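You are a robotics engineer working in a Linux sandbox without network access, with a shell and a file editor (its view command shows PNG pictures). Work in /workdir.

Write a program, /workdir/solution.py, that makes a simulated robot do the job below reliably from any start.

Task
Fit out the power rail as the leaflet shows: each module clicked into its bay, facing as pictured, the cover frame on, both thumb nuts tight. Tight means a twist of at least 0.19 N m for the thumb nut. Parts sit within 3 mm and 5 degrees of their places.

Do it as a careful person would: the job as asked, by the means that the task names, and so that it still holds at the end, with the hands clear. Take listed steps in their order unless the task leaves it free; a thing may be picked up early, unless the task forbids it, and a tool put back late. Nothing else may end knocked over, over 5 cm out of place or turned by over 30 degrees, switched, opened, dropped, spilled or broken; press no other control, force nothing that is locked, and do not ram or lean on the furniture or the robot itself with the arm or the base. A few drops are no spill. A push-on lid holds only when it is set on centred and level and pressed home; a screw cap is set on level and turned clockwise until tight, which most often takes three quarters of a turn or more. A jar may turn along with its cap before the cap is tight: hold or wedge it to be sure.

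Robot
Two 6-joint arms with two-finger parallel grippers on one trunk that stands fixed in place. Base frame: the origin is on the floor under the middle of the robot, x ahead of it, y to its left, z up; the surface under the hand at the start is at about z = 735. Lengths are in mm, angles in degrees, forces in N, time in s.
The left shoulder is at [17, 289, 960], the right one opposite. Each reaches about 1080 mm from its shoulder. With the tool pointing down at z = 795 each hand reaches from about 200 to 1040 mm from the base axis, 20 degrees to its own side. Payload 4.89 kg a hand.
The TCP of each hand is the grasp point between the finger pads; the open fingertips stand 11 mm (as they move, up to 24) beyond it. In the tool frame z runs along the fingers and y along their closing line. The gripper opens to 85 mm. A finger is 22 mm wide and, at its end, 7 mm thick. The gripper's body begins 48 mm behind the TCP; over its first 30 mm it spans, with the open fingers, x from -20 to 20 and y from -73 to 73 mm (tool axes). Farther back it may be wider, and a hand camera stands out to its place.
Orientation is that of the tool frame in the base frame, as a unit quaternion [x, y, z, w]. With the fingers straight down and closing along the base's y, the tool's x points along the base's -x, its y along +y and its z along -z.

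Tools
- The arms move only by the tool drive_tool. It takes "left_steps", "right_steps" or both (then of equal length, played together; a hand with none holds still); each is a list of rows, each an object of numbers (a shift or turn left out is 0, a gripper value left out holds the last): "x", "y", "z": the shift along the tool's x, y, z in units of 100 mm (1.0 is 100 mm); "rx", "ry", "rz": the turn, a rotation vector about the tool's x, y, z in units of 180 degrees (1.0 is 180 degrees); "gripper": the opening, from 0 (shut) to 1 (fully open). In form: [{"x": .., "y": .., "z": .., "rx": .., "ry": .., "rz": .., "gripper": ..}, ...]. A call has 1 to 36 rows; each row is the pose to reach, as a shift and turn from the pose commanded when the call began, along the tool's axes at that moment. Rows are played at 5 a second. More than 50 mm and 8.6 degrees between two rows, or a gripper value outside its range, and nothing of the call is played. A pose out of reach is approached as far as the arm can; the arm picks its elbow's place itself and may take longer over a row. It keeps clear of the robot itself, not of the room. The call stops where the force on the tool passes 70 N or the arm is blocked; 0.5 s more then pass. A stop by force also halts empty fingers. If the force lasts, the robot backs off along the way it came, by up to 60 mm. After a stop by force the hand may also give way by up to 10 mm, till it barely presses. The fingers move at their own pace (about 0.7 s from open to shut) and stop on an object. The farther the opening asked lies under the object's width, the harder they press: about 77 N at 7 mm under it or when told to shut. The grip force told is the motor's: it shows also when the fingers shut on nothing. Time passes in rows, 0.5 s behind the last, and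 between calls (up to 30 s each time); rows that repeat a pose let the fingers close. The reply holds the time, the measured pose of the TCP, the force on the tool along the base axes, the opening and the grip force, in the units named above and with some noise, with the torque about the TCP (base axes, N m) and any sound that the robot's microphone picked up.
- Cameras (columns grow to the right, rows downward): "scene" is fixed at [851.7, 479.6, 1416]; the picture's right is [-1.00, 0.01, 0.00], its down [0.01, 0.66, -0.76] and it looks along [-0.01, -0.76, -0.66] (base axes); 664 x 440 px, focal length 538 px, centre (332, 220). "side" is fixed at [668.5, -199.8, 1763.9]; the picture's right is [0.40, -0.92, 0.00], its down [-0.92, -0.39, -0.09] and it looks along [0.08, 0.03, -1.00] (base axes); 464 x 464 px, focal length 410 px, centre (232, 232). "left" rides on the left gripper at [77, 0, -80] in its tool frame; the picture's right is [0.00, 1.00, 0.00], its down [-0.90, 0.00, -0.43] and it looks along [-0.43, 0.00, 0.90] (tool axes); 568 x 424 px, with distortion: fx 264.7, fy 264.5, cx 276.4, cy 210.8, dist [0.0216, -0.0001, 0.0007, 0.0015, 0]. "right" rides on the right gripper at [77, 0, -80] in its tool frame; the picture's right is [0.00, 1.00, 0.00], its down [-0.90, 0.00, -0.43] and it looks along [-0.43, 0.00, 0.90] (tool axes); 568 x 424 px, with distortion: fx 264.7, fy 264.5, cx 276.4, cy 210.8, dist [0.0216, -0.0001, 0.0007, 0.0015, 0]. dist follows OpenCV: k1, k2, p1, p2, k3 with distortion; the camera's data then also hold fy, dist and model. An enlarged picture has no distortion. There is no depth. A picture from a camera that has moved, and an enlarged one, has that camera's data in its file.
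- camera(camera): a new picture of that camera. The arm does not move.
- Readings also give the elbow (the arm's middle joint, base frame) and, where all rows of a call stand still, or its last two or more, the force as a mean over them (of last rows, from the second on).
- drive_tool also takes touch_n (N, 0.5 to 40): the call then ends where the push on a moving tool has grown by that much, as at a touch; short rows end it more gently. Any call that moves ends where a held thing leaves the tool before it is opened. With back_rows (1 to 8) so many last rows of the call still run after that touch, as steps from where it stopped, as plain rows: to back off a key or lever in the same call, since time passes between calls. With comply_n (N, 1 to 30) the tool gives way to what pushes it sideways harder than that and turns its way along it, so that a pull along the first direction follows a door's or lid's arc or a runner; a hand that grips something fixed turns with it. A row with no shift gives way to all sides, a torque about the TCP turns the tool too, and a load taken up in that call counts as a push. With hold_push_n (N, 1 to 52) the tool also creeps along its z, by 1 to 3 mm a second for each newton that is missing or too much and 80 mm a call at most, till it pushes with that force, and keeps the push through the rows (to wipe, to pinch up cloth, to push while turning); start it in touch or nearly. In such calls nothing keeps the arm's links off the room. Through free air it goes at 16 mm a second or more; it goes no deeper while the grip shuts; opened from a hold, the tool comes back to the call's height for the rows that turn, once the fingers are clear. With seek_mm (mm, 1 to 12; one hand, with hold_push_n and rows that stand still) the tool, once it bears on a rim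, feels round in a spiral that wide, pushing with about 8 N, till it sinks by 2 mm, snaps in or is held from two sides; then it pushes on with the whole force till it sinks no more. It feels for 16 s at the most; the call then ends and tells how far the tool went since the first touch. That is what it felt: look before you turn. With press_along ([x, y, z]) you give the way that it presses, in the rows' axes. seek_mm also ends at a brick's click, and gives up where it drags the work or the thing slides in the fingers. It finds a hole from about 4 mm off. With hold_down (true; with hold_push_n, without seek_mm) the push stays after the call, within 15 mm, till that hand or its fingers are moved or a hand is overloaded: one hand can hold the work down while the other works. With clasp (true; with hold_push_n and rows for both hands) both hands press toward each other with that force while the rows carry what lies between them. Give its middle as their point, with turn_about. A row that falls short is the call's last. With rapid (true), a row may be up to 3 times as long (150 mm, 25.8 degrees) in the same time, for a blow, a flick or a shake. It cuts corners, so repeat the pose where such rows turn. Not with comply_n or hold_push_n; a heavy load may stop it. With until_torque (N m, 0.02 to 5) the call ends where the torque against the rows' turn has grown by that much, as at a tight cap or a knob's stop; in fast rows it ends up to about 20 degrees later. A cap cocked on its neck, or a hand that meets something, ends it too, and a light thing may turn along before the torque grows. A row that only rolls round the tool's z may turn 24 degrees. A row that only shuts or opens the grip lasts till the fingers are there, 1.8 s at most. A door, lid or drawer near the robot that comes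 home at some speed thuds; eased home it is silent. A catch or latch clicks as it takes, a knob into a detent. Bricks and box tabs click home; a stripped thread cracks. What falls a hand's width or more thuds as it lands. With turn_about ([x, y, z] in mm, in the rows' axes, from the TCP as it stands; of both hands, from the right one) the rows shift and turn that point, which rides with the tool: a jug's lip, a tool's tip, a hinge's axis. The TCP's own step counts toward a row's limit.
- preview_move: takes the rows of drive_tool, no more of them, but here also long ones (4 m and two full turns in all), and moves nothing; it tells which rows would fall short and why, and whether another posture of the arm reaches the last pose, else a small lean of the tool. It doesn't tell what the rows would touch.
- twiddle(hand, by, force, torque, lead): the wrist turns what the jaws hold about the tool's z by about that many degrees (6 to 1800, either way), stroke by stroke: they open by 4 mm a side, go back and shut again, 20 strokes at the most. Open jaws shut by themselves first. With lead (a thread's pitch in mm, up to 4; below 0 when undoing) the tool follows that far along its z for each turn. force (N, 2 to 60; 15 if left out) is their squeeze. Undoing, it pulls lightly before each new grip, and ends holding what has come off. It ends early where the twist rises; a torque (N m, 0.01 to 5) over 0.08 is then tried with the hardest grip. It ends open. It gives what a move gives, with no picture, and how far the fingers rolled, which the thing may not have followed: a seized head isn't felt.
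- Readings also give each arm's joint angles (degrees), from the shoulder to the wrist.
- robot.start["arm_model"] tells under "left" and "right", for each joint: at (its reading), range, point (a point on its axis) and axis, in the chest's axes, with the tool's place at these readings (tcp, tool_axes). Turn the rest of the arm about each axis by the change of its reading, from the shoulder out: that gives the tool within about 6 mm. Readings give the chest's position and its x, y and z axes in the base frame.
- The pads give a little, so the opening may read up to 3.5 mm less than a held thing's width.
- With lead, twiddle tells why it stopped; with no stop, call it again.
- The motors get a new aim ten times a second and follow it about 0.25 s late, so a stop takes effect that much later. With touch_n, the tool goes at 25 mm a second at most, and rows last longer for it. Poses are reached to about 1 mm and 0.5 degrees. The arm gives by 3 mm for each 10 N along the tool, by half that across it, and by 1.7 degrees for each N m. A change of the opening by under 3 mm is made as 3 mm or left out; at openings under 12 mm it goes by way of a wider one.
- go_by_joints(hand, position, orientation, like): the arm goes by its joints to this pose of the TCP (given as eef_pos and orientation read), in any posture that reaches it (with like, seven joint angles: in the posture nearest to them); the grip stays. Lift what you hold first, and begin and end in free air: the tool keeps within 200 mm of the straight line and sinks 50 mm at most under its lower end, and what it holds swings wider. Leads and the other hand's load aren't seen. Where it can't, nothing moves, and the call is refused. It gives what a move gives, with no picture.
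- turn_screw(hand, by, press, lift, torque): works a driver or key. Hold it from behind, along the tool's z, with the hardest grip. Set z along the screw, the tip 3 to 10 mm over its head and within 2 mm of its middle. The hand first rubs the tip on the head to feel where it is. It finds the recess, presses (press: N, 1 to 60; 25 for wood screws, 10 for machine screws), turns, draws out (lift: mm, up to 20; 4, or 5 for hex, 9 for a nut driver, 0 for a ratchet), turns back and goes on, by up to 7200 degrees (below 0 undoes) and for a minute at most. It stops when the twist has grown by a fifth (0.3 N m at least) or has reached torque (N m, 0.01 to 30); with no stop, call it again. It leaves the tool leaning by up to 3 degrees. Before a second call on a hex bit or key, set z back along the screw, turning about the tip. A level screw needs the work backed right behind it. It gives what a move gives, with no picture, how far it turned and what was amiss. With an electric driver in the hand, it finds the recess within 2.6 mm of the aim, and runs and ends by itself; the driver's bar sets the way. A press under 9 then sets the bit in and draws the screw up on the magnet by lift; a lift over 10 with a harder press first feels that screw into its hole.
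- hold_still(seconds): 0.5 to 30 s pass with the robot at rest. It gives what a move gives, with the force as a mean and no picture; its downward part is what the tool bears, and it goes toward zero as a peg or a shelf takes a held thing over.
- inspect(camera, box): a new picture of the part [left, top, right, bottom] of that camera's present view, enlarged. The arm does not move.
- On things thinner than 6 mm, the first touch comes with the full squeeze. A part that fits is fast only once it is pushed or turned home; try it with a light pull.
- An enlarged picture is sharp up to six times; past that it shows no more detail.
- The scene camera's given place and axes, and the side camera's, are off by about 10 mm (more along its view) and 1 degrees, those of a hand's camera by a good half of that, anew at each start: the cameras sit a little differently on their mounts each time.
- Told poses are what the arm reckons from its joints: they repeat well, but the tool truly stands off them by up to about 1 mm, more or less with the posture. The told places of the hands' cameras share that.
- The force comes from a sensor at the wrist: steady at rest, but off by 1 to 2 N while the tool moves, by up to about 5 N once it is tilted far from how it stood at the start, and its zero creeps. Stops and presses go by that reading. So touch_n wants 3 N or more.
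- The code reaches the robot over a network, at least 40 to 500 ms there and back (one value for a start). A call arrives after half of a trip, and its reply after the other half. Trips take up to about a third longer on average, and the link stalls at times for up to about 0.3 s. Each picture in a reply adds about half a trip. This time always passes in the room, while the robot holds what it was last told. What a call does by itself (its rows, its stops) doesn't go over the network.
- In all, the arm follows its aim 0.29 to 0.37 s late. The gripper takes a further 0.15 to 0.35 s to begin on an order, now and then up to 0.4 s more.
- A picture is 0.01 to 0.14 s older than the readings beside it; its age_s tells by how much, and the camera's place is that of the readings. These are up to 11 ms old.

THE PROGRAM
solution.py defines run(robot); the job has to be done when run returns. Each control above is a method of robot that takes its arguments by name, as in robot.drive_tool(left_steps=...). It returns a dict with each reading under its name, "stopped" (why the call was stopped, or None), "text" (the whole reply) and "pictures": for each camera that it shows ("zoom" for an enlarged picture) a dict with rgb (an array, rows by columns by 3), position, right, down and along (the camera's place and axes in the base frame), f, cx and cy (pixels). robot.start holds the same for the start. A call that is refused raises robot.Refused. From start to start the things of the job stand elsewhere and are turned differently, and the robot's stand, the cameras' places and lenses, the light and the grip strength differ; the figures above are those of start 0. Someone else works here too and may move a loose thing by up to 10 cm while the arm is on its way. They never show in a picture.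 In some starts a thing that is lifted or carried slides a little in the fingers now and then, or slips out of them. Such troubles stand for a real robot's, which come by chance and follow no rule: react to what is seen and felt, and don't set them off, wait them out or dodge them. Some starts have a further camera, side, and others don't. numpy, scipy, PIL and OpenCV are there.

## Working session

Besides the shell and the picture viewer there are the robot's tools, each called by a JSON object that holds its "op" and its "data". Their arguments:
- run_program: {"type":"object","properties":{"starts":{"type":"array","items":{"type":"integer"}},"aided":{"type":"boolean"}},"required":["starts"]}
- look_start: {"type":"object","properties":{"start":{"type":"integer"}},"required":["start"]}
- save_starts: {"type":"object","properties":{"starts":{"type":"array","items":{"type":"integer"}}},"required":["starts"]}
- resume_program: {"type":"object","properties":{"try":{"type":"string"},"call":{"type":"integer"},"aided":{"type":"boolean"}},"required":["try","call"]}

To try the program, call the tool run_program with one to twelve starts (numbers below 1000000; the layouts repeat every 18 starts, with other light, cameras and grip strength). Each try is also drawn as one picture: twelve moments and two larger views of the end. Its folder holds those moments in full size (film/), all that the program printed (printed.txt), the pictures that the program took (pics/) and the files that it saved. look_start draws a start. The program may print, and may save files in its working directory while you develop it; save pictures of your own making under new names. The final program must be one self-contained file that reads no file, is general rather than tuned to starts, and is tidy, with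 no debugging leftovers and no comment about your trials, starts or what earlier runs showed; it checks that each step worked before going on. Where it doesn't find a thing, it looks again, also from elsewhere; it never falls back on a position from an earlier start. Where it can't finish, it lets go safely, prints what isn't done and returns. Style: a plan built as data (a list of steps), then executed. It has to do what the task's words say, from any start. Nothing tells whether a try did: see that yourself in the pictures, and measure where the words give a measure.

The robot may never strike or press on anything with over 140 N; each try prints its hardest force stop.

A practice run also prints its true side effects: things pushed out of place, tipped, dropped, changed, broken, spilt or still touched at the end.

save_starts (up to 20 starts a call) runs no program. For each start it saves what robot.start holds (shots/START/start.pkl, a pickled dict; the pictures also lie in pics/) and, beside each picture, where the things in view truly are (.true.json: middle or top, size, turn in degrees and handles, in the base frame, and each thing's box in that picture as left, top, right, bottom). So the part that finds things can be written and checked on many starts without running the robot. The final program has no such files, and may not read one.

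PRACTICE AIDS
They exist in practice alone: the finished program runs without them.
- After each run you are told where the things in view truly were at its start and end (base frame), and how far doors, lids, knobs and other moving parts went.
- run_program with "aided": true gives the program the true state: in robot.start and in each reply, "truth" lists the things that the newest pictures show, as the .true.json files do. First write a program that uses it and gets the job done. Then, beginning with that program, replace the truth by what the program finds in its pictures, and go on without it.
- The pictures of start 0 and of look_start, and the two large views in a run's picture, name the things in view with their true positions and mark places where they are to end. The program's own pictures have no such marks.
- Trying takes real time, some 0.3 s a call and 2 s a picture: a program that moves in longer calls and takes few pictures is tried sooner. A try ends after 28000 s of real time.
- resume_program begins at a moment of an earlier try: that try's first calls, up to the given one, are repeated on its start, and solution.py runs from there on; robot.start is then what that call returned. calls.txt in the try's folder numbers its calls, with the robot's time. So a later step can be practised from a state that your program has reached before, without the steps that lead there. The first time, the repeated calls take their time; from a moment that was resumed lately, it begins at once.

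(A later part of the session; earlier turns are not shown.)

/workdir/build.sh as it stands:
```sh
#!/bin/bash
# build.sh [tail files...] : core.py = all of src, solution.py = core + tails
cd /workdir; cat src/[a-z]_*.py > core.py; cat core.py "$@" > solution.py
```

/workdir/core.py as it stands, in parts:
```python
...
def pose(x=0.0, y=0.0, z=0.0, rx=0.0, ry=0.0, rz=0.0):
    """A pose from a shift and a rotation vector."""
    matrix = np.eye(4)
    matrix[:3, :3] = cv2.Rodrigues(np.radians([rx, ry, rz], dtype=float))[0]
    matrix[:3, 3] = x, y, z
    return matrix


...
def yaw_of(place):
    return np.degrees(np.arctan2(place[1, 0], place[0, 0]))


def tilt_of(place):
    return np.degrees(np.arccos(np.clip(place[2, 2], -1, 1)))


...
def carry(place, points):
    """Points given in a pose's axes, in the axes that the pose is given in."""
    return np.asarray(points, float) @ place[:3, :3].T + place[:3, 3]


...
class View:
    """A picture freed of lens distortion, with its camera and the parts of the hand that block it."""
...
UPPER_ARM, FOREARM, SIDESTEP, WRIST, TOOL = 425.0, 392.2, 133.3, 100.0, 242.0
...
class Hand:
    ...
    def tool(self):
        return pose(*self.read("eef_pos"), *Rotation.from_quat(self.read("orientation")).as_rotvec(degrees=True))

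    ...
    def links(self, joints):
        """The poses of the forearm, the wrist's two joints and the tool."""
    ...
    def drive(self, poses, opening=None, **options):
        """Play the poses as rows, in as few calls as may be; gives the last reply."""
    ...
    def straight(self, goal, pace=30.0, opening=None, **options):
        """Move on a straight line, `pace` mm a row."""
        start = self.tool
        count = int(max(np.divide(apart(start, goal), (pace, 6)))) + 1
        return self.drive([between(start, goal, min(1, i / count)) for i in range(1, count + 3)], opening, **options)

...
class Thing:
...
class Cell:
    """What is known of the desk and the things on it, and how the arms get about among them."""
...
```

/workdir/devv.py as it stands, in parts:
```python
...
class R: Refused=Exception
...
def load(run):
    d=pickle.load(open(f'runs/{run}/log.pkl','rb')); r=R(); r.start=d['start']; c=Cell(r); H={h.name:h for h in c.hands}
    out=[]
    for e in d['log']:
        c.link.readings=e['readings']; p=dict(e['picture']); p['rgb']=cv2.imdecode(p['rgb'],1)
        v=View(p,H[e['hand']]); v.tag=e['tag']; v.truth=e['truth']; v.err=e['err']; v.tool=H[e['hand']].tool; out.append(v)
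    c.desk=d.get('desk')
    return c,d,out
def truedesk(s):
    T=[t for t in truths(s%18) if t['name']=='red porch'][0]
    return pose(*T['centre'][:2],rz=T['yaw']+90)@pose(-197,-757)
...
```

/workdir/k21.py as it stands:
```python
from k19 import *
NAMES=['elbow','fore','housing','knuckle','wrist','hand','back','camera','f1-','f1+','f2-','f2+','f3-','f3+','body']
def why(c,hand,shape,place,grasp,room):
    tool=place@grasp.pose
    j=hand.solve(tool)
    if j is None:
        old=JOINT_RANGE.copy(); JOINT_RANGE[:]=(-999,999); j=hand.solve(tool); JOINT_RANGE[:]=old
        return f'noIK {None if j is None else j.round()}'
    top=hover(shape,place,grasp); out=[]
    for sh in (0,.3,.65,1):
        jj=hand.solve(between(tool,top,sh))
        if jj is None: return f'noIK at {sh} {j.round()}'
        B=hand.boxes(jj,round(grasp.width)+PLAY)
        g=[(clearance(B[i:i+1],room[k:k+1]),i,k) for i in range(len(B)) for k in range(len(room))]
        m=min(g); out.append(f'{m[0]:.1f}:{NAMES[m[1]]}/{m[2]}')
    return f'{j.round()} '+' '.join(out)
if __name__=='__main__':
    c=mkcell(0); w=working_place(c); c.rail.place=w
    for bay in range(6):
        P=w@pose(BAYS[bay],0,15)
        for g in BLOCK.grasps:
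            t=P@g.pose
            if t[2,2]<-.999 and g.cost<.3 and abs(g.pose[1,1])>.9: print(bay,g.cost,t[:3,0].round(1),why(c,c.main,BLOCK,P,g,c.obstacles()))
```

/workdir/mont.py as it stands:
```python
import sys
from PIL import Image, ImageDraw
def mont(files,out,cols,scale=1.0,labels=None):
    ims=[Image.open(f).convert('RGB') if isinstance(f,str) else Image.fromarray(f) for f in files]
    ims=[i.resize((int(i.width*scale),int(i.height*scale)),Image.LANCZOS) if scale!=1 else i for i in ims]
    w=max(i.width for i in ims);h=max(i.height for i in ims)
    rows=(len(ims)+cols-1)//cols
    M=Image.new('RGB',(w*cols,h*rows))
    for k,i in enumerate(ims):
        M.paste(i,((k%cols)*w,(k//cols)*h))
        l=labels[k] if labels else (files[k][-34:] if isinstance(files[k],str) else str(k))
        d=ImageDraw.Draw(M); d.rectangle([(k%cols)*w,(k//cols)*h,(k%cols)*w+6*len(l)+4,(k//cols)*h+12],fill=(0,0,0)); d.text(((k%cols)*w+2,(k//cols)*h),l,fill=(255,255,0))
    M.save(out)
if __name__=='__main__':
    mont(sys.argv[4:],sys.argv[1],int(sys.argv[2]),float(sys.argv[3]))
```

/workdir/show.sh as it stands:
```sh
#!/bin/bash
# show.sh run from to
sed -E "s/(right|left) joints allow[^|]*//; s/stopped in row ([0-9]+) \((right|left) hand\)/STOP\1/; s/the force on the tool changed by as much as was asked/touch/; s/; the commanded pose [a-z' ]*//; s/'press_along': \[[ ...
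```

```bash
cd /workdir && grep -n "^\[86 " runs/010_start4/dev.txt | cut -c150-420; cat >> devv.py <<'E'
def loadrun(run):
    d=pickle.load(open(f'runs/{run}/log.pkl','rb')); return d
def restore(d,e):
    """cell and view as they were at a logged picture"""
    r=R(); r.start=d['start']; c=Cell(r); st=e['state']; c.link.readings=e['readings']; H={h.name:h for h in c.hands}
    c.desk=st['desk']; c.mat=st['mat'] is not None and Thing('mat',st['mat']) or None; c.rail=st['rail'] is not None and Thing('rail',st['rail']) or None; c.rail_home=st['home']
    c.loose=[Thing(*t) for t in st['loose']]; c.fitted=[(Thing(k,c.rail.place@s),s) for k,s in st['fitted']]; c.main=H[st['main']]
    for n,h in st['hands'].items():
        H[n].mount_error=h['err']; H[n].calibrated=h['cal']; H[n].hold=h['hold']; H[n].span=h['span']
        if h['held']: H[n].held=c.loose[h['held'][1]] if h['held'][1]>=0 else c.rail
    p=dict(e['picture']); p['rgb']=cv2.imdecode(p['rgb'],1); v=View(p,H[e['hand']]); v.truth=e['truth']; v.n=e['n']
    return c,v
def truth_of(e,kind,mid):
    T=[t for t in e['truth'] or () if {'rail':'power rail','frame':'cover frame','nut':'thumb nut'}.get(kind,kind+' ') in t['name'] and 'leaflet' not in t['name'] and (kind in('rail','frame','nut') or 'module' in t['name'])]
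    return min(T,key=lambda t:norm(mid-t['centre'])) if T else None
def tool_of(e):
    r=e['readings']; h=e['hand']; return pose(*r[h+'_eef_pos'],*Rotation.from_quat(r[h+'_orientation']).as_rotvec(degrees=True))
E
cat > k26.py <<'E'
from devv import *
import sys
for run in sys.argv[1:]:
    d=loadrun(run); last=None; line=''
    for e in d['log']:
        h=e['state']['hands'][e['hand']]
        if not h['held']:
            if line and big: print(run[4:],line)
            line=''; continue
        T=tool_of(e); t=truth_of(e,h['held'][0],(T@h['hold'])[:3,3])
        if not line: first=h['hold']; line=f"{e['n']} {h['held'][0]}:"; big=False
        if t:
            off=carry(inv(T),t['centre'])-first[:3,3]; dt=t['tilt']-tilt_of(T@first)
            line+=f" ({off[0]:.0f},{off[1]:.0f},{off[2]:.0f};{dt:.0f})"; big|=abs(off).max()>1.6 or abs(dt)>2.5
        else: line+=' -'
E
python3 k26.py 010_start{4,0,5,15,16,8}
```

```text
 0.04] w 44.1 stopped in row 12 (right hand): it sank and bears again, or is held from two sides; the commanded pose is now the measured one snap right joints allow a turn about the tool's z of: [80.0, -260.0] | the right tool went since the first touch: [0.3, -0.1, -9.5
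start4 226 yellow: (-1,-0,-0;1) (-0,0,3;1) (-0,0,4;-2)
start4 279 green: (-0,0,-1;-0) (-1,-0,-1;0) (-1,0,-2;1) (-1,0,-2;0) (-1,-0,-2;0) (-1,-0,-1;0)
start4 340 green: (-0,-0,-1;-2) (-0,0,-1;-1) (-0,-0,-0;-2) (0,-0,-1;-3)
start5 186 white: (1,0,1;-0) (1,-0,1;-0) (2,0,2;-1) (0,-0,1;-0) (1,0,1;-0) (1,-0,1;0)
start5 485 nut: (0,0,-0;-0) (0,-0,-2;-0) (-1,1,-2;0)
start15 56 red: (0,0,5;1) (1,-0,6;-1) (1,-1,5;1) (1,-0,5;1)
start15 210 yellow: (0,0,0;-1) (1,0,7;-2) (2,0,6;-2)
start16 401 blue: (-0,0,1;-0) (-0,0,3;0) (-0,0,3;-1) (-0,-0,4;0)
start16 560 frame: (1,-0,0;-0) (1,-1,9;2)
start16 598 frame: (-0,-1,0;-0) (0,-0,4;2) (-0,-0,4;-2) (0,0,5;-2)
start8 341 green: (1,-0,-0;-1) (1,-0,-0;-0) (2,-0,-1;-0)
start8 374 frame: (1,-0,2;-0) (1,-0,2;-1)
start8 395 frame: (0,1,2;-0) (-0,0,1;-0) (-0,0,2;0)
```

```bash
cd /workdir && cat > k27.py <<'E'
# when did things on the desk move without being held?
from devv import *
import sys
for run in sys.argv[1:]:
    d=loadrun(run); last={}; heldsince=set()
    for e in d['log']:
        held={h['held'][0] for h in e['state']['hands'].values() if h['held']}
        for t in e['truth'] or ():
            if 'white' in t['name'] and 'module' in t['name'] or 'nut' in t['name'] or 'tree' in t['name']: continue
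            k=t['name']; p=np.array([*t['centre'],t['yaw']])
            if any(h in k for h in held) : last.pop(k,None); continue
            if k in last and (norm(p[:3]-last[k][1][:3])>2.5) and ('module' not in k or p[2]<770): print(run[4:],k,last[k][0],'->',e['n'],last[k][1],p,e['tag'])
            last[k]=(e['n'],p)
E
python3 k27.py 010_start{4,0,5,15,16,8}
```

```text
start4 power rail 44 -> 59 [ 923. -265.  772.  -90.] [ 917. -279.  772.  -82.] bring the rail within reach
start4 power rail 361 -> 363 [ 918. -280.  772.  -82.] [ 922. -255.  772.  -81.] put on the cover frame
start4 power rail 444 -> 452 [ 922. -255.  772.  -81.] [ 919. -256.  772.  -82.] put on the cover frame
start0 power rail 68 -> 83 [ 923. -165.  772.  -90.] [ 883. -180.  772.  -78.] bring the rail within reach
start0 power rail 467 -> 469 [ 885. -180.  772.  -78.] [ 890. -159.  772.  -76.] put on the cover frame
start5 power rail 107 -> 121 [ 920. -107.  772.   87.] [ 835. -153.  772.   90.] bring the rail within reach
start5 green video module 333 -> 335 [712.  37. 754.  90.] [659. -43. 754.  94.] click in the green video module
start16 power rail 45 -> 60 [ 923. -165.  772.  -90.] [ 888. -225.  772.  -90.] bring the rail within reach
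start16 power rail 421 -> 423 [ 887. -224.  772.  -90.] [ 881. -214.  772.  -89.] click in the yellow network module
start8 power rail 66 -> 80 [ 923. -165.  772.  -90.] [ 873. -150.  772.  -78.] bring the rail within reach
start8 power rail 114 -> 116 [ 873. -150.  772.  -78.] [ 878. -148.  772.  -80.] click in the first white outlet module
```

```bash
cd /workdir && sed -i "s/s\/; the commanded pose \[a-z' \]\*\/\/;/s\/; the commanded pose (is now the measured one|now lies on the row.s line, as far along as the tool got)\/\/g; s\/\\\\| STOP.*\/\/;/" show.sh && cat show.sh | tail -1 | cut -c1-400; for s in 0 15 16; do echo "### $s"; grep -n RETRY runs/010_start$s/dev.txt | cut -c1-150; done
```

```text
sed -E "s/(right|left) joints allow[^|]*//; s/stopped in row ([0-9]+) \((right|left) hand\)/STOP\1/; s/the force on the tool changed by as much as was asked/touch/; s/; the commanded pose (is now the measured one|now lies on the row.s line, as far along as the tool got)//g; s/\| STOP.*//; s/'press_along': \[[^]]*\],? ?//; s/\.0,/,/g; s/  +/ /g" runs/$1/dev.txt | awk -v a=$2 -v b=$3 '{if(match($0,/
### 0
69:[164 363s] release RETRY the right hand was stopped as it rose
82:[193 424s] take RETRY the fingers didn't close on the white part
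215:[503 1086s] track RETRY the rail part is no longer where it was
### 15
156:[384 717s] survey RETRY the rail is not in sight
157:[416 776s] survey RETRY the rail is not in sight
158:[448 831s] survey RETRY the rail is not in sight
159:[481 891s] survey RETRY the rail is not in sight
### 16
174:[438 1069s] track RETRY the rail part is no longer where it was
252:[649 1555s] survey RETRY the rail is not in sight
253:[682 1628s] survey RETRY the rail is not in sight
```

```bash
cd /workdir && ./show.sh 010_start0 148 225 330 | grep -v "^ "; echo; ./show.sh 010_start15 228 275 300| grep -v "^ "
```

```text
[148 330s] r {'touch_n': 10} -> [974.2, -417.7, 776.2] F [-0.8, 0.6, 1.0] M [-0.08, -0.09, 0.01] w 56.4 
[152 337s] take white right lean 7 cost 0 w 43.9/44 j [ -6. 76. 22. 100. 97. -105.]
[154 339s] check_hold white at [ 974.7 -419.8 833.3] err [-0.3 0.2 -0.7] yaw -81.4/-81.0 tilt 0.3/0 sh 1.00 w 43.9
[157 347s] check_hold white at [ 820.9 -360.3 832.3] err [ 0.9 -0.3 -0.7] yaw 90.3/90.0 tilt 0.3/0 sh 0.99 w 43.9
[159 353s] r {'touch_n': 4} -> [820.3, -361.9, 807.6] F [-0.6, -0.9, -0.3] M [0.1, -0.1, -0.04] w 43.9 STOP15: the arm was blocked (forearm on something outside) | the right forearm leant on something, up to 77 N | hardest press of base, trunk or arm so far: 74 N | stopped in row 15 (right hand): the arm was blocked (forearm on 
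[162 360s] r {'touch_n': 5} -> [820.4, -359.7, 816.7] F [-0.1, -0.6, -0.2] M [0.05, -0.04, -0.02] w 43.9 STOP11: touch | the right forearm leant on something, up to 66 N | hardest press of base, trunk or arm so far: 74 N | stopped in row 11 (right hand): the force on the tool changed by as much as was asked; the commanded pose n
[164 363s] r {} -> [820.7, -358.6, 826.8] F [-0.6, -0.6, 0.0] M [0.07, -0.1, -0.02] w 56.4 STOP3: the arm was blocked | the right forearm leant on something, up to 39 N | hardest press of base, trunk or arm so far: 74 N | stopped in row 3 (right hand): the arm was blocked
[164 363s] release RETRY the right hand was stopped as it rose
[181 387s] survey 
[185 405s] examine white at [ 815.9 -364.4 762.1] err [-0.1 -0.4 0.1] yaw 90.0/90.0 tilt 0.0/0
[187 411s] track white at [ 815.9 -364.4 762. ] err [-0.1 -0.4 0. ] yaw 89.7/90.0 tilt 0.1/0 sh 1.00
[189 417s] r {'touch_n': 10} -> [816, -364.5, 786.7] F [-0.1, -0.7, -0.1] M [0.08, 0.01, 0.0] w 56.4 | hardest press of base, trunk or arm so far: 74 N
[193 424s] take RETRY the fingers didn't close on the white part
[212 455s] survey 
[217 478s] examine white at [ 802.5 -279.2 762.1] err [ 0.5 -0.2 0.1] yaw 86.1/86.0 tilt 0.0/0
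[219 484s] track white at [ 802.6 -279.3 762. ] err [ 0.6 -0.3 0. ] yaw 86.3/86.0 tilt 0.0/0 sh 1.00
[221 490s] r {'touch_n': 10} -> [803, -279.3, 787.6] F [0.2, 0.6, 0.1] M [-0.12, 0.04, 0.0] w 56.4 | hardest press of base, trunk or arm so far: 74 N
[225 497s] take white right lean 0 cost 0.2 w 43.9/44 j [ 0. 48. 75. 123. 90. 94.]

[232 445s] examine green at [784. 396. 762.] err [0. 0. 0.] yaw -151.4/-151.0 tilt 0.0/0
[234 448s] track green at [784. 396.5 762. ] err [0. 0.5 0. ] yaw -151.4/-151.0 tilt 0.0/0 sh 0.98
[236 453s] l {'touch_n': 10} -> [783.8, 396.7, 787.3] F [-0.4, -0.4, 0.7] M [0.08, -0.05, 0.02] w 56.4 
[240 459s] take green left lean 0 cost 0.2 w 43.9/44 j [ -9. 45. 82. 126. 90. 20.]
[241 461s] l {} -> [784.6, 396, 858.6] F [-0.2, -0.5, -0.5] M [0.09, 0, -0.01] w 24.4 STOP5: the held thing left the tool | stopped in row 5 (left hand): the held thing left the tool
[257 482s] survey 
[261 500s] examine green at [784.7 396.2 762.4] err [-0.3 0.2 0.4] yaw -151.1/-151.0 tilt 0.0/0
[263 503s] track green at [784.7 396.5 762.3] err [-0.3 0.5 0.3] yaw -151.4/-151.0 tilt 0.0/0 sh 0.96
[265 509s] l {'touch_n': 10} -> [784.9, 396.5, 787.9] F [-0.3, -0.4, 0.0] M [0.06, -0.02, 0.02] w 55.9 
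[269 515s] take green left lean 0 cost 0.2 w 43.9/44 j [ -9. 44. 82. 127. 90. 20.]
[271 517s] check_hold green at [785.5 396.4 833.9] err [ 0.5 0.4 -0.1] yaw -151.5/-151.0 tilt 0.4/0 sh 0.96 w 43.9
[272 519s] l {} -> [832.6, 395.1, 862.0] F [0.1, -1.7, 0.5] M [0.23, 0.04, 0.01] w 12.5 STOP5: the held thing left the tool | stopped in row 5 (left hand): the held thing left the tool
```

```bash
cd /workdir && cat > k28.py <<'E'
from k21 import *
d=loadrun('010_start0'); D=truedesk(0)
for e in d['log']:
    if e['n'] in(146,154,157,185,187):
        c,v=restore(d,e); h=c.main; j=h.joints; L=h.links(j)
        print(e['n'],j.round(1),h.tool[:3,3].round(),'desk err',(inv(D)@c.desk)[:2,3].round(1),yaw_of(inv(D)@c.desk).round(2))
        for z in (1000,1050,1100): print('   post corner in forearm axes',carry(inv(L[0]),carry(D,(31,33,z))).round(), 'wall dist of wrist1 centre',carry(inv(D)@L[0],(0,0,FOREARM)).round())
E
python3 k28.py; sed -n 155,165p runs/010_start0/calls.txt; grep -c "leant" runs/010_start*/dev.txt; grep -o "hardest press[^|]*" runs/010_start*/dev.txt | sort | uniq -c
```

```text
146 [  -6.5   74.6   13.6   90.    97.  -105.2] [ 975. -418.  848.] desk err [-0.6  1.2] 0.04
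   post corner in forearm axes [ 78. -78. 162.] wall dist of wrist1 centre [ 266.   84. 1085.]
   post corner in forearm axes [ 28. -78. 164.] wall dist of wrist1 centre [ 266.   84. 1085.]
   post corner in forearm axes [-22. -78. 166.] wall dist of wrist1 centre [ 266.   84. 1085.]
154 [  -6.4   74.    15.    90.9   97.1 -105.1] [ 975. -418.  847.] desk err [-0.6  1.2] 0.04
   post corner in forearm axes [ 80. -79. 164.] wall dist of wrist1 centre [ 265.   86. 1084.]
   post corner in forearm axes [ 30. -79. 165.] wall dist of wrist1 centre [ 265.   86. 1084.]
   post corner in forearm axes [-20. -79. 166.] wall dist of wrist1 centre [ 265.   86. 1084.]
157 [ -8.1  44.5  71.8 115.1  82.9  81.7] [ 821. -362.  846.] desk err [-0.6  1.2] 0.04
   post corner in forearm axes [112. -61. 366.] wall dist of wrist1 centre [ 112.   84. 1089.]
   post corner in forearm axes [ 68. -61. 344.] wall dist of wrist1 centre [ 112.   84. 1089.]
   post corner in forearm axes [ 23. -61. 322.] wall dist of wrist1 centre [ 112.   84. 1089.]
185 [ -5.5  52.1  53.1  93.3  92.1 -45.2] [ 830. -368.  861.] desk err [ 0.1 -0.2] 0.05
   post corner in forearm axes [151. -88. 287.] wall dist of wrist1 centre [ 180.  107. 1118.]
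   post corner in forearm axes [103. -88. 274.] wall dist of wrist1 centre [ 180.  107. 1118.]
   post corner in forearm axes [ 55. -88. 261.] wall dist of wrist1 centre [ 180.  107. 1118.]
187 [ -6.   43.3  72.  115.2  89.8  83.9] [ 816. -364.  859.] desk err [ 0.1 -0.2] 0.05
   post corner in forearm axes [123. -83. 370.] wall dist of wrist1 centre [ 112.  108. 1102.]
   post corner in forearm axes [ 78. -83. 349.] wall dist of wrist1 centre [ 112.  108. 1102.]
   post corner in forearm axes [ 32. -83. 328.] wall dist of wrist1 centre [ 112.  108. 1102.]
155 345.5 s drive_tool
156 347.4 s drive_tool
157 347.6 s camera
158 349.3 s drive_tool
159 352.9 s drive_tool
160 354.8 s drive_tool
161 356.6 s drive_tool
162 359.6 s drive_tool
163 361.9 s drive_tool
164 363.0 s drive_tool
165 364.5 s drive_tool
runs/010_start0/dev.txt:3
runs/010_start15/dev.txt:0
runs/010_start16/dev.txt:0
runs/010_start4/dev.txt:0
runs/010_start5/dev.txt:0
runs/010_start8/dev.txt:0
     23 runs/010_start0/dev.txt:hardest press of base, trunk or arm so far: 74 N
     14 runs/010_start0/dev.txt:hardest press of base, trunk or arm so far: 74 N 
```

View /workdir/runs/010_start0/film.png

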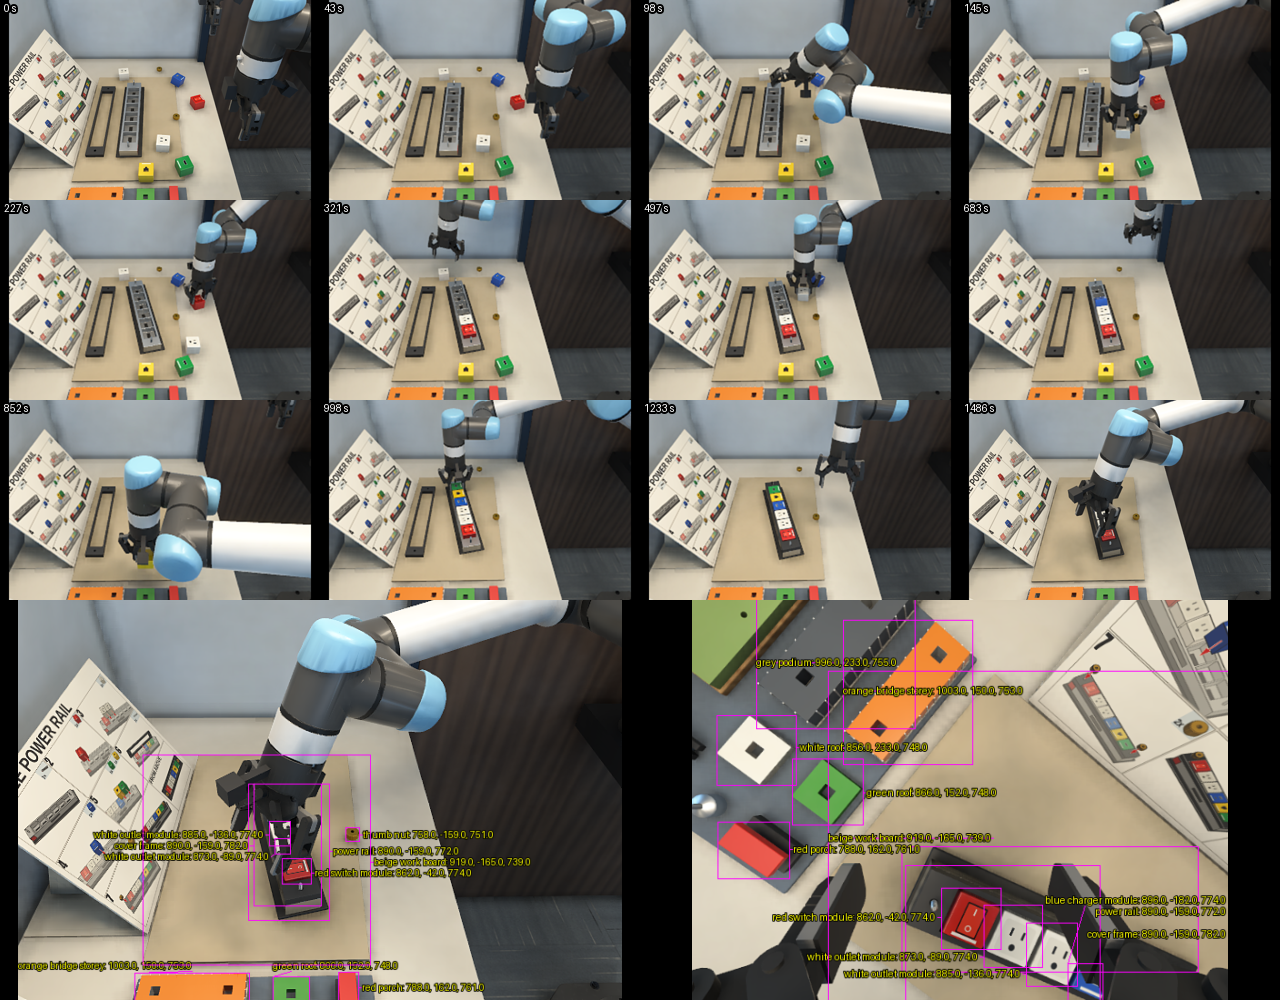

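```bash
cd /workdir && cat > dev_probe.py <<'E'


def run(robot):
    c=Cell(robot); h=c.hands[0]; D=pose(591,-595)
    for sh,el,pitch in((36,88,124),(42,78,120),(50,66,116),(60,48,108),(70,28,98),(30,100,130),(22,112,134)):
        j=np.array([-2,sh-6,el,pitch-6,90,0.])
        j0=h.joints
        h.drive([h.links(j0+(j-j0)*k/25)[-1] for k in range(1,26)]+[h.links(j)[-1]]*3)
        j[0]=-5.5; h.straight(h.links(j)[-1])
        for n in range(4):
            r=h.drive([h.links(h.joints+[-0.08*k,0,0,0,0,0])[-1] for k in range(1,31)])
            if r['stopped'] or 'leant' in r['text']: break
        q=h.joints; L=h.links(q)
        print(q.round(2),'post',carry(inv(L[0]),carry(D,(31,33,1100))).round(1),'w1',carry(inv(D)@L[0],(0,0,FOREARM)).round(1),r['stopped'],[l for l in r['text'].split('\n') if 'leant' in l])
        h.straight(h.links([-2,*q[1:]])[-1])
E
./build.sh dev_probe.py; for s in 5 8; do echo "### $s"; grep -n "RETRY\|=====" runs/010_start$s/dev.txt | cut -c1-150 | tail -8; done
```

```text
### 5
90:[215 538s] ===== click in the second white outlet module
111:[257 624s] ===== click in the blue charger module
134:[302 721s] ===== click in the yellow network module
150:[333 798s] ===== click in the green video module
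151:[337 808s] examine RETRY the green part is no longer where it was
175:[389 927s] ===== put on the cover frame
207:[471 1128s] ===== tighten the first thumb nut
232:[540 1298s] examine RETRY the nut part is no longer where it was
### 8
46:[114 259s] ===== click in the first white outlet module
64:[157 358s] track RETRY the rail part is no longer where it was
92:[212 482s] ===== click in the second white outlet module
107:[242 541s] ===== click in the blue charger module
130:[293 643s] ===== click in the yellow network module
147:[327 707s] ===== click in the green video module
163:[358 775s] ===== put on the cover frame
186:[411 904s] ===== tighten the first thumb nut
```

{"op": "run_program", "data": {"starts": [0]}}

```text
start 0: the program ran to its end; ended at 181 s after 38 calls; force stops 0; side effects: none; picture: runs/011_start0/film.png
truly, at the start (base frame, mm): power rail middle [923.0, -165.0, 772.0], turned -90.0 degrees; cover frame middle [1033.0, -165.0, 750.0], turned -90.0 degrees; red switch module middle [667.0, -238.0, 754.0], turned -70.0 degrees; white outlet module middle [811.0, -27.0, 762.0], turned -96.0 degrees; white outlet module middle [975.0, -420.0, 762.0], turned -81.0 degrees; blue charger module middle [734.0, -380.0, 759.0], turned -125.0 degrees; yellow network module middle [865.0, 81.0, 762.0], turned -1.0 degrees; green video module middle [750.0, 61.0, 762.0], turned 108.0 degrees; thumb nut middle [757.0, -159.0, 751.0], turned 2.0 degrees; thumb nut middle [814.0, -486.0, 743.0], turned -24.0 degrees; red porch middle [788.0, 162.0, 761.0], turned -90.0 degrees; mast middle [783.0, 233.0, 768.0], turned 0.0 degrees; green roof middle [866.0, 152.0, 748.0], turned -90.0 degrees; site sign middle [818.0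, 295.0, 762.0], turned -90.0 degrees; white roof middle [856.0, 233.0, 748.0], turned -90.0 degrees; model tree middle [818.0, 365.0, 769.0], turned -90.0 degrees
truly, at the end (base frame, mm): power rail middle [923.0, -165.0, 772.0], turned -90.0 degrees; cover frame middle [1033.0, -165.0, 750.0], turned -90.0 degrees; red switch module middle [667.0, -238.0, 754.0], turned -70.0 degrees; white outlet module middle [811.0, -27.0, 762.0], turned -96.0 degrees; white outlet module middle [975.0, -420.0, 762.0], turned -81.0 degrees; blue charger module middle [734.0, -380.0, 759.0], turned -125.0 degrees; yellow network module middle [865.0, 81.0, 762.0], turned -1.0 degrees; green video module middle [750.0, 61.0, 762.0], turned 108.0 degrees; thumb nut middle [757.0, -159.0, 751.0], turned 2.0 degrees; thumb nut middle [814.0, -486.0, 743.0], turned -24.0 degrees; red porch middle [788.0, 162.0, 761.0], turned -90.0 degrees; mast middle [783.0, 233.0, 768.0], turned 0.0 degrees; green roof middle [866.0, 152.0, 748.0], turned -90.0 degrees; site sign middle [818.0, 295.0, 762.0], turned -90.0 degrees; white roof middle [856.0, 233.0, 748.0], turned -90.0 degrees; beige work board middle [918.0, -165.0, 739.0], turned -90.0 degrees
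[ -7.9  30.1  87.9 117.7  90.3   1.1] post [ 30.6 -63.5 427.5] w1 [  23.1   98.2 1143.6] stopped in row 24 (right hand): the arm was blocked (forearm on something outside); the commanded pose is now the measured one ['the right forearm leant on something, up to 79 N']
[ -7.   36.3  77.6 113.4  90.5   1.1] post [ 54.1 -72.6 377.8] w1 [  74.6  100.7 1143.6] stopped in row 13 (right hand): the arm was blocked (forearm on something outside); the commanded pose is now the measured one ['the right forearm leant on something, up to 76 N']
[ -7.8  45.1  63.8 108.9  90.3   0.4] post [ 62.3 -64.5 312. ] w1 [ 134.9   83.9 1133. ] stopped in row 22 (right hand): the arm was blocked (forearm on something outside); the commanded pose is now the measured one ['the right forearm leant on something, up to 76 N']
[-10.1  54.2  47.8 101.9  90.1  -0.2] post [ 57.7 -41.3 251. ] w1 [ 186.    47.4 1127.1] None ['the right forearm leant on something, up to 22 N']
[-8.6 64.4 27.3 91.3 90.1  0.7] post [ 37.9 -56.5 194.9] w1 [ 235.6   59.2 1132. ] stopped in row 30 (right hand): the arm was blocked (forearm on something outside); the commanded pose is now the measured one ['the right forearm leant on something, up to 76 N']
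[ -9.9  23.6 100.9 124.2  90.2   0.9] post [-25.5 -43.4 477.5] w1 [ -45.    90.3 1127.3] stopped in row 18 (right hand): the arm was blocked (forearm on something outside); the commanded pose is now the measured one ['the right forearm leant on something, up to 72 N']
[-12.1  16.2 111.8 128.   90.5   0.8] post [-72.4 -21.1 528.1] w1 [-112.9   85.5 1126.7] stopped in row 16 (right hand): the arm was blocked (forearm on something outside); the commanded pose is now the measured one ['the right forearm leant on something, up to 74 N']
```

```bash
cd /workdir && cat > dev_probe.py <<'E'


def run(robot):
    c=Cell(robot); h=c.hands[0]; D=pose(591,-595); f=open('dev.txt','w')
    def joints(r,z,sw):
        a=z-960; el=math.acos((r*r+a*a-UPPER_ARM**2-FOREARM**2)/(2*UPPER_ARM*FOREARM))
        sh=math.atan2(r,a)-math.atan2(FOREARM*math.sin(el),UPPER_ARM+FOREARM*math.cos(el))
        sh,el=math.degrees(sh),math.degrees(el)
        return np.array([sw,sh,el,sh+el+lean,90,0.])
    z,lean={0:(1060,0),2:(1130,0),6:(1000,40)}[{-165:0}.get(0,0) if False else KEY(robot)]
    for r in range(480,801,20):
        if lean and r>700: lean=0; z=1060
        j=joints(r,z,-4); j0=h.joints; n=int(abs(j-j0).max()/1.5)+2
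        h.drive([h.links(j0+(j-j0)*k/n)[-1] for k in range(1,n+1)]+[h.links(j)[-1]]*2)
        j[0]=-6; h.straight(h.links(j)[-1])
        for n in range(4):
            rep=h.drive([h.links(h.joints+[-0.1*k,0,0,0,0,0])[-1] for k in range(1,31)])
            if rep['stopped']: break
        q=h.joints; L=h.links(q)
        print(r,q.round(2),'w1',carry(inv(D)@L[0],(0,0,FOREARM)).round(1),[l for l in rep['text'].split('\n') if 'leant' in l],file=f,flush=True)
        h.straight(h.links([-4,*q[1:]])[-1])
def KEY(robot):
    t=[t for t in robot.start['truth'] if 'red switch' in t['name']][0]['centre'][0]
    return 0 if t<700 else 2 if t<780 else 6
E
./build.sh dev_probe.py; ./show.sh 010_start8 411 560 330 | grep -v "^ " | head -60
```

```text
[411 904s] standing -0.2 sh 0.85 frame at [ 879.7 -147.8 782.5] err [-0.3 0.2 0.5] yaw -80.3/100.0 tilt 0.6/0
[411 904s] ===== tighten the first thumb nut
[415 914s] examine nut at [855.4 65.9 750.9] err [-0.6 -0.1 -0.1] yaw 46.8/131.0 tilt 0.0/0
[418 925s] track nut at [855.6 65.6 750.9] err [-0.4 -0.4 -0.1] yaw 46.7/131.0 tilt 0.0/0 sh 0.96
[420 932s] l {'touch_n': 10} -> [855.6, 66, 771.0] F [0.3, 0.6, 0.7] M [-0.09, 0.05, -0.01] w 37.1 
[424 938s] take nut left lean 0 cost 0 w 25.6/25 j [ 15. 66. 42. 108. 90. -89.]
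[426 940s] check_hold nut at [855.7 66.1 823.2] err [-0.3 0.1 0.2] yaw 46.2/131.0 tilt 1.5/0 sh 0.84 w 25.6
[428 943s] check_hold nut at [852.7 8.8 821.6] err [-0.3 -1.2 -1.4] yaw 69.9/155.0 tilt 0.6/2 sh 0.86 w 25.6
[428 943s] track rail at [ 880.1 -149.5 772.3] err [ 0.1 -1.5 0.3] yaw -80.0/-80.0 tilt 0.6/0 sh 0.85
[430 947s] l {'touch_n': 6} -> [852, 11, 835.6] F [-0.2, 0.9, 0.1] M [-0.14, -0.01, -0.02] w 25.6 
[434 952s] check_hold nut at [852.1 9.1 814.8] err [ 0.1 -0.9 -0.2] yaw 70.0/155.0 tilt 1.1/2 sh 0.86 w 25.6
[434 952s] track rail at [ 880. -149.5 772.1] err [-0. -1.5 0.1] yaw -80.0/-80.0 tilt 0.7/0 sh 0.87
[438 957s] check_hold nut at [852.2 8.9 814.1] err [ 0.2 -0.1 0.1] yaw 69.8/155.0 tilt 0.5/3 sh 0.86 w 25.6
[438 957s] track rail at [ 880.3 -149.5 772. ] err [ 0.3 -1.5 -0. ] yaw -79.9/-80.0 tilt 0.7/0 sh 0.89
[442 963s] l {'touch_n': 4} -> [851.6, 10.4, 829.1] F [-0.3, 1.1, 0.6] M [-0.11, 0.02, 0.0] w 25.6 STOP5: touch | stopped in row 5 (left hand): the force on the tool changed by as much as was asked
[443 966s] l {'hold_push_n': 9, 'seek_mm': 2.5} -> [851.7, 11, 822.9] F [0.5, 1.3, 1.1] M [-0.16, 0.04, -0.02] w 25.3 STOP10: it sank and bears again, or is held from two sides | the left tool went since the first touch: [0.1, 0.1, -5.5] | stopped in row 10 (left hand): it sank and bears again, or is held from two sides
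[445 970s] release ok
[449 984s] r {'touch_n': 8} -> [852.4, 7.7, 820.3] F [-0.7, -0.1, -0.2] M [0.02, -0.1, -0.01] w 36.8 
[454 994s] r {'until_torque': 0.12} -> [850.6, 9.1, 819.6] F [-1.2, 0.7, -0.3] M [0.17, -0.06, -0.02] w 25.0 STOP7: the held thing left the tool | stopped in row 7 (right hand): the held thing left the tool
[458 1002s] r {'seconds': 0.5} -> [851.6, 8.5, 819.9] F [-2.6, -0.1, 0.0] M [0.06, 0.04, -0.03] w 25.3 
[459 1010s] r {'until_torque': 0.28} -> [851.1, 9.2, 819.8] F [-5.9, 2, 0.3] M [0.07, -0.05, -0.01] w 25.3 
[460 1018s] r {'until_torque': 0.28} -> [851.6, 10, 819.4] F [-3.8, 7.7, -0.2] M [0.21, 0.07, 0.0] w 25.3 
[461 1021s] r {'until_torque': 0.28} -> [852, 10, 819.4] F [-4.8, 11.4, -0.4] M [0.27, 0.03, 0.01] w 25.3 
[462 1022s] r {'seconds': 0.5} -> [852, 9.9, 819.4] F [-4, 11.5, -0.3] M [0.23, 0.05, 0.01] w 25.3 
[496 1089s] survey 
[501 1133s] examine nut at [708.5 -93.6 743. ] err [-0.5 0.4 -0. ] yaw 47.6/-136.0 tilt 0.0/0
[503 1139s] track nut at [708. -93.8 743. ] err [-1. 0.2 -0. ] yaw 47.7/-136.0 tilt 0.0/0 sh 0.72
[505 1145s] r {'touch_n': 10} -> [708.2, -93.6, 763.3] F [-0.2, -0.6, 0.1] M [0.11, -0.03, -0.02] w 37.1 
[509 1152s] take nut right lean 0 cost 0 w 25.6/25 j [ 16. 47. 82. 129. 90. -31.]
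[511 1154s] check_hold nut at [708.2 -93.5 821.7] err [ 0.2 0.5 -0.3] yaw 47.6/-136.0 tilt 3.1/0 sh 0.96 w 25.6
[513 1157s] check_hold nut at [851.7 8.3 823.3] err [-0.3 0.3 0.3] yaw 100.0/-83.0 tilt 1.3/3 sh 0.88 w 25.6
[513 1157s] track rail at [ 880.1 -148.9 772.6] err [-0.9 0.1 0.6] yaw -80.4/-80.0 tilt 0.6/0 sh 0.67
[515 1161s] r {'touch_n': 6} -> [853.4, 7.8, 839.2] F [-0.1, -0.9, 0.4] M [0.17, -0.06, -0.02] w 25.6 STOP2: touch | stopped in row 2 (right hand): the force on the tool changed by as much as was asked
[518 1170s] r {'touch_n': 5} -> [712.1, -103.8, 763.9] F [-0.4, -0.1, 0.1] M [0.04, -0.06, -0.03] w 25.6 STOP23: touch | stopped in row 23 (right hand): the force on the tool changed by as much as was asked
[520 1175s] release ok
[552 1241s] survey 
[556 1279s] examine nut at [ 712.1 -102.3 743.1] err [ 0.1 -0.3 0.1] yaw 66.5/-94.0 tilt 0.0/0
[559 1290s] track nut at [ 712.3 -101.8 743.1] err [0.3 0.2 0.1] yaw 66.2/-94.0 tilt 0.0/0 sh 0.88
```

{"op": "run_program", "data": {"starts": [0,2,6], "aided": true}}

```text
start 0: the program ran to its end; ended at 280 s after 82 calls; force stops 0; side effects: pressed on room door with the arm or base; picture: runs/012_start0/film.png
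truly, at the start (base frame, mm): power rail middle [923.0, -165.0, 772.0], turned -90.0 degrees; cover frame middle [1033.0, -165.0, 750.0], turned -90.0 degrees; red switch module middle [667.0, -238.0, 754.0], turned -70.0 degrees; white outlet module middle [811.0, -27.0, 762.0], turned -96.0 degrees; white outlet module middle [975.0, -420.0, 762.0], turned -81.0 degrees; blue charger module middle [734.0, -380.0, 759.0], turned -125.0 degrees; yellow network module middle [865.0, 81.0, 762.0], turned -1.0 degrees; green video module middle [750.0, 61.0, 762.0], turned 108.0 degrees; thumb nut middle [757.0, -159.0, 751.0], turned 2.0 degrees; thumb nut middle [814.0, -486.0, 743.0], turned -24.0 degrees; red porch middle [788.0, 162.0, 761.0], turned -90.0 degrees; mast middle [783.0, 233.0, 768.0], turned 0.0 degrees; green roof middle [866.0, 152.0, 748.0], turned -90.0 degrees; site sign middle [818.0, 295.0, 762.0], turned -90.0 degrees; white roof middle [856.0, 233.0, 748.0], turned -90.0 degrees; model tree middle [818.0, 365.0, 769.0], turned -90.0 degrees
truly, at the end (base frame, mm): power rail middle [923.0, -165.0, 772.0], turned -90.0 degrees; cover frame middle [1033.0, -165.0, 750.0], turned -90.0 degrees; red switch module middle [667.0, -238.0, 754.0], turned -70.0 degrees; white outlet module middle [811.0, -27.0, 762.0], turned -96.0 degrees; white outlet module middle [975.0, -420.0, 762.0], turned -81.0 degrees; blue charger module middle [734.0, -380.0, 759.0], turned -125.0 degrees; yellow network module middle [865.0, 81.0, 762.0], turned -1.0 degrees; green video module middle [750.0, 61.0, 762.0], turned 108.0 degrees; thumb nut middle [757.0, -159.0, 751.0], turned 2.0 degrees; thumb nut middle [814.0, -486.0, 743.0], turned -24.0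 degrees; beige work board middle [918.0, -165.0, 739.0], turned -90.0 degrees; red porch middle [788.0, 162.0, 761.0], turned -90.0 degrees; power rail leaflet middle [1189.0, -165.0, 868.0], turned -90.0 degrees; mast middle [783.0, 233.0, 768.0], turned 0.0 degrees; green roof middle [866.0, 152.0, 748.0], turned -90.0 degrees; site sign middle [818.0, 295.0, 762.0], turned -90.0 degrees

start 2: the program crashed; ended at 267 s after 78 calls; force stops 0; side effects: pressed on room door with the arm or base; picture: runs/012_start2/film.png
truly, at the start (base frame, mm): power rail middle [923.0, -165.0, 772.0], turned -90.0 degrees; cover frame middle [1033.0, -165.0, 750.0], turned -90.0 degrees; red switch module middle [770.0, -162.0, 762.0], turned 82.0 degrees; white outlet module middle [843.0, 68.0, 762.0], turned 138.0 degrees; white outlet module middle [922.0, -403.0, 762.0], turned 99.0 degrees; blue charger module middle [883.0, -517.0, 754.0], turned 171.0 degrees; yellow network module middle [728.0, -78.0, 758.0], turned -169.0 degrees; green video module middle [817.0, -375.0, 762.0], turned 33.0 degrees; thumb nut middle [664.0, -53.0, 743.0], turned -34.0 degrees; thumb nut middle [977.0, -496.0, 743.0], turned -159.0 degrees; red porch middle [788.0, 162.0, 761.0], turned -90.0 degrees; mast middle [783.0, 233.0, 768.0], turned 0.0 degrees; green roof middle [866.0, 152.0, 748.0], turned -90.0 degrees; site sign middle [818.0, 295.0, 762.0], turned -90.0 degrees; white roof middle [856.0, 233.0, 748.0], turned -90.0 degrees
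truly, at the end (base frame, mm): power rail middle [923.0, -165.0, 772.0], turned -90.0 degrees; cover frame middle [1033.0, -165.0, 750.0], turned -90.0 degrees; red switch module middle [770.0, -162.0, 762.0], turned 82.0 degrees; white outlet module middle [843.0, 68.0, 762.0], turned 138.0 degrees; white outlet module middle [922.0, -403.0, 762.0], turned 99.0 degrees; blue charger module middle [883.0, -517.0, 754.0], turned 171.0 degrees; yellow network module middle [728.0, -78.0, 758.0], turned -169.0 degrees; green video module middle [817.0, -375.0, 762.0], turned 33.0 degrees; thumb nut middle [664.0, -53.0, 743.0], turned -34.0 degrees; thumb nut middle [977.0, -496.0, 743.0], turned -159.0 degrees; beige work board middle [918.0, -165.0, 739.0], turned -90.0 degrees; power rail leaflet middle [1192.0, -140.0, 868.0], turned -91.0 degrees; red porch middle [788.0, 162.0, 761.0], turned -90.0 degrees; mast middle [783.0, 233.0, 768.0], turned 0.0 degrees; green roof middle [866.0, 152.0, 748.0], turned -90.0 degrees; site sign middle [818.0, 295.0, 762.0], turned -90.0 degrees
Traceback (most recent call last):
  File "solution.py", line 1556, in run
    j=joints(r,z,-4); j0=h.joints; n=int(abs(j-j0).max()/1.5)+2
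  File "solution.py", line 1549, in joints
    a=z-960; el=math.acos((r*r+a*a-UPPER_ARM**2-FOREARM**2)/(2*UPPER_ARM*FOREARM))
                ~~~~~~~~~^^^^^^^^^^^^^^^^^^^^^^^^^^^^^^^^^^^^^^^^^^^^^^^^^^^^^^^^^
ValueError: math domain error

start 6: the program ran to its end; ended at 279 s after 82 calls; force stops 0; side effects: none; picture: runs/012_start6/film.png
truly, at the start (base frame, mm): power rail middle [923.0, -165.0, 772.0], turned -90.0 degrees; cover frame middle [1033.0, -165.0, 750.0], turned -90.0 degrees; red switch module middle [787.0, -246.0, 762.0], turned 118.0 degrees; white outlet module middle [723.0, 13.0, 758.0], turned 94.0 degrees; white outlet module middle [949.0, -438.0, 760.0], turned 68.0 degrees; blue charger module middle [877.0, -405.0, 762.0], turned -47.0 degrees; yellow network module middle [791.0, 29.0, 762.0], turned -82.0 degrees; green video module middle [784.0, -163.0, 762.0], turned 59.0 degrees; thumb nut middle [871.0, 76.0, 751.0], turned -95.0 degrees; thumb nut middle [694.0, -290.0, 743.0], turned 74.0 degrees; red porch middle [788.0, 162.0, 761.0], turned -90.0 degrees; mast middle [783.0, 233.0, 768.0], turned 0.0 degrees; site sign middle [818.0, 295.0, 762.0], turned -90.0 degrees; green roof middle [866.0, 152.0, 748.0], turned -90.0 degrees; white roof middle [856.0, 233.0, 748.0], turned -90.0 degrees; model tree middle [818.0, 365.0, 769.0], turned -90.0 degrees
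truly, at the end (base frame, mm): power rail middle [923.0, -165.0, 772.0], turned -90.0 degrees; cover frame middle [1033.0, -165.0, 750.0], turned -90.0 degrees; red switch module middle [787.0, -246.0, 762.0], turned 118.0 degrees; white outlet module middle [723.0, 13.0, 758.0], turned 94.0 degrees; white outlet module middle [949.0, -438.0, 760.0], turned 68.0 degrees; blue charger module middle [877.0, -405.0, 762.0], turned -47.0 degrees; yellow network module middle [791.0, 29.0, 762.0], turned -82.0 degrees; green video module middle [784.0, -163.0, 762.0], turned 59.0 degrees; thumb nut middle [871.0, 76.0, 751.0], turned -95.0 degrees; thumb nut middle [694.0, -290.0, 743.0], turned 74.0 degrees; beige work board middle [918.0, -165.0, 739.0], turned -90.0 degrees; power rail leaflet middle [1189.0, -165.0, 868.0], turned -90.0 degrees; red porch middle [788.0, 162.0, 761.0], turned -90.0 degrees; mast middle [783.0, 233.0, 768.0], turned 0.0 degrees; site sign middle [818.0, 295.0, 762.0], turned -90.0 degrees; green roof middle [866.0, 152.0, 748.0], turned -90.0 degrees
```

```bash
cd /workdir && for s in 0 2 6; do sed -E 's/the right //; s/ leant on something, up to//; s/ +/ /g' runs/012_start$s/dev.txt | awk '{print $1,$2,$3,$(NF-6),$(NF-5),$(NF-4),$(NF-3),$(NF-2),$(NF-1)}' > /tmp/p$s.txt; done; python3 - <<'E'
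import re
for s in(0,2,6):
    o=[]
    for l in open(f'/workdir/runs/012_start{s}/dev.txt'):
        m=re.match(r'(\d+) \[ *(\S+).*w1 \[(.*?)\] (.*)',l); w=m[3].split(); o.append(f"{m[1]}:{m[2]} ({float(w[0]):.0f},{float(w[1]):.0f}){re.sub('[^a-z]','',m[4]).replace('theright','')[:4]}")
    print(s,w[2],' '.join(o))
E
```

```text
0 1059.4 480:-10.3 (-57,89)fore 500:-9.8 (-43,91)fore 520:-8.7 (-18,96)fore 540:-8.2 (3,98)fore 560:-7.7 (24,100)fore 580:-7.3 (46,101)fore 600:-7.1 (64,101)fore 620:-6.8 (86,102)fore 640:-6.9 (110,98)fore 660:-7.8 (131,84)fore 680:-9.7 (150,59)fore 700:-9.8 (160,56)fore 720:-10.1 (178,49)fore 740:-9.1 (199,58)fore 760:-9.6 (219,48)fore 780:-9.3 (239,49)fore 800:-9.1 (259,49)fore
2 1128.1 480:-10.6 (-59,87)fore 500:-9.7 (-41,91)fore 520:-8.7 (-15,96)fore 540:-8.4 (4,96)fore 560:-7.9 (25,98)fore 580:-7.4 (45,100)fore 600:-7.2 (65,100)fore 620:-7. (86,99)fore 640:-6.9 (109,98)fore 660:-7.5 (130,88)fore 680:-9.8 (154,57)fore 700:-1.050e+01 (157,48)fore 720:-9.4 (179,58)fore 740:-9.1 (200,58)fore 760:-9.6 (220,48)fore 780:-9.4 (240,47)fore
6 1059.3 480:-10.1 (-58,91)fore 500:-9.8 (-42,91)fore 520:-8.6 (-17,97)fore 540:-9.2 (3,89)fore 560:-7.5 (25,102)fore 580:-8.2 (43,92)fore 600:-6.9 (67,103)fore 620:-6.7 (87,102)fore 640:-7. (110,96)fore 660:-8. (132,82)fore 680:-10.4 (150,50)fore 700:-1.040e+01 (157,49)fore 720:-1.010e+01 (178,49)fore 740:-9.9 (198,48)fore 760:-8.7 (222,60)fore 780:-9.3 (238,49)fore 800:-9.1 (259,48)fore
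```

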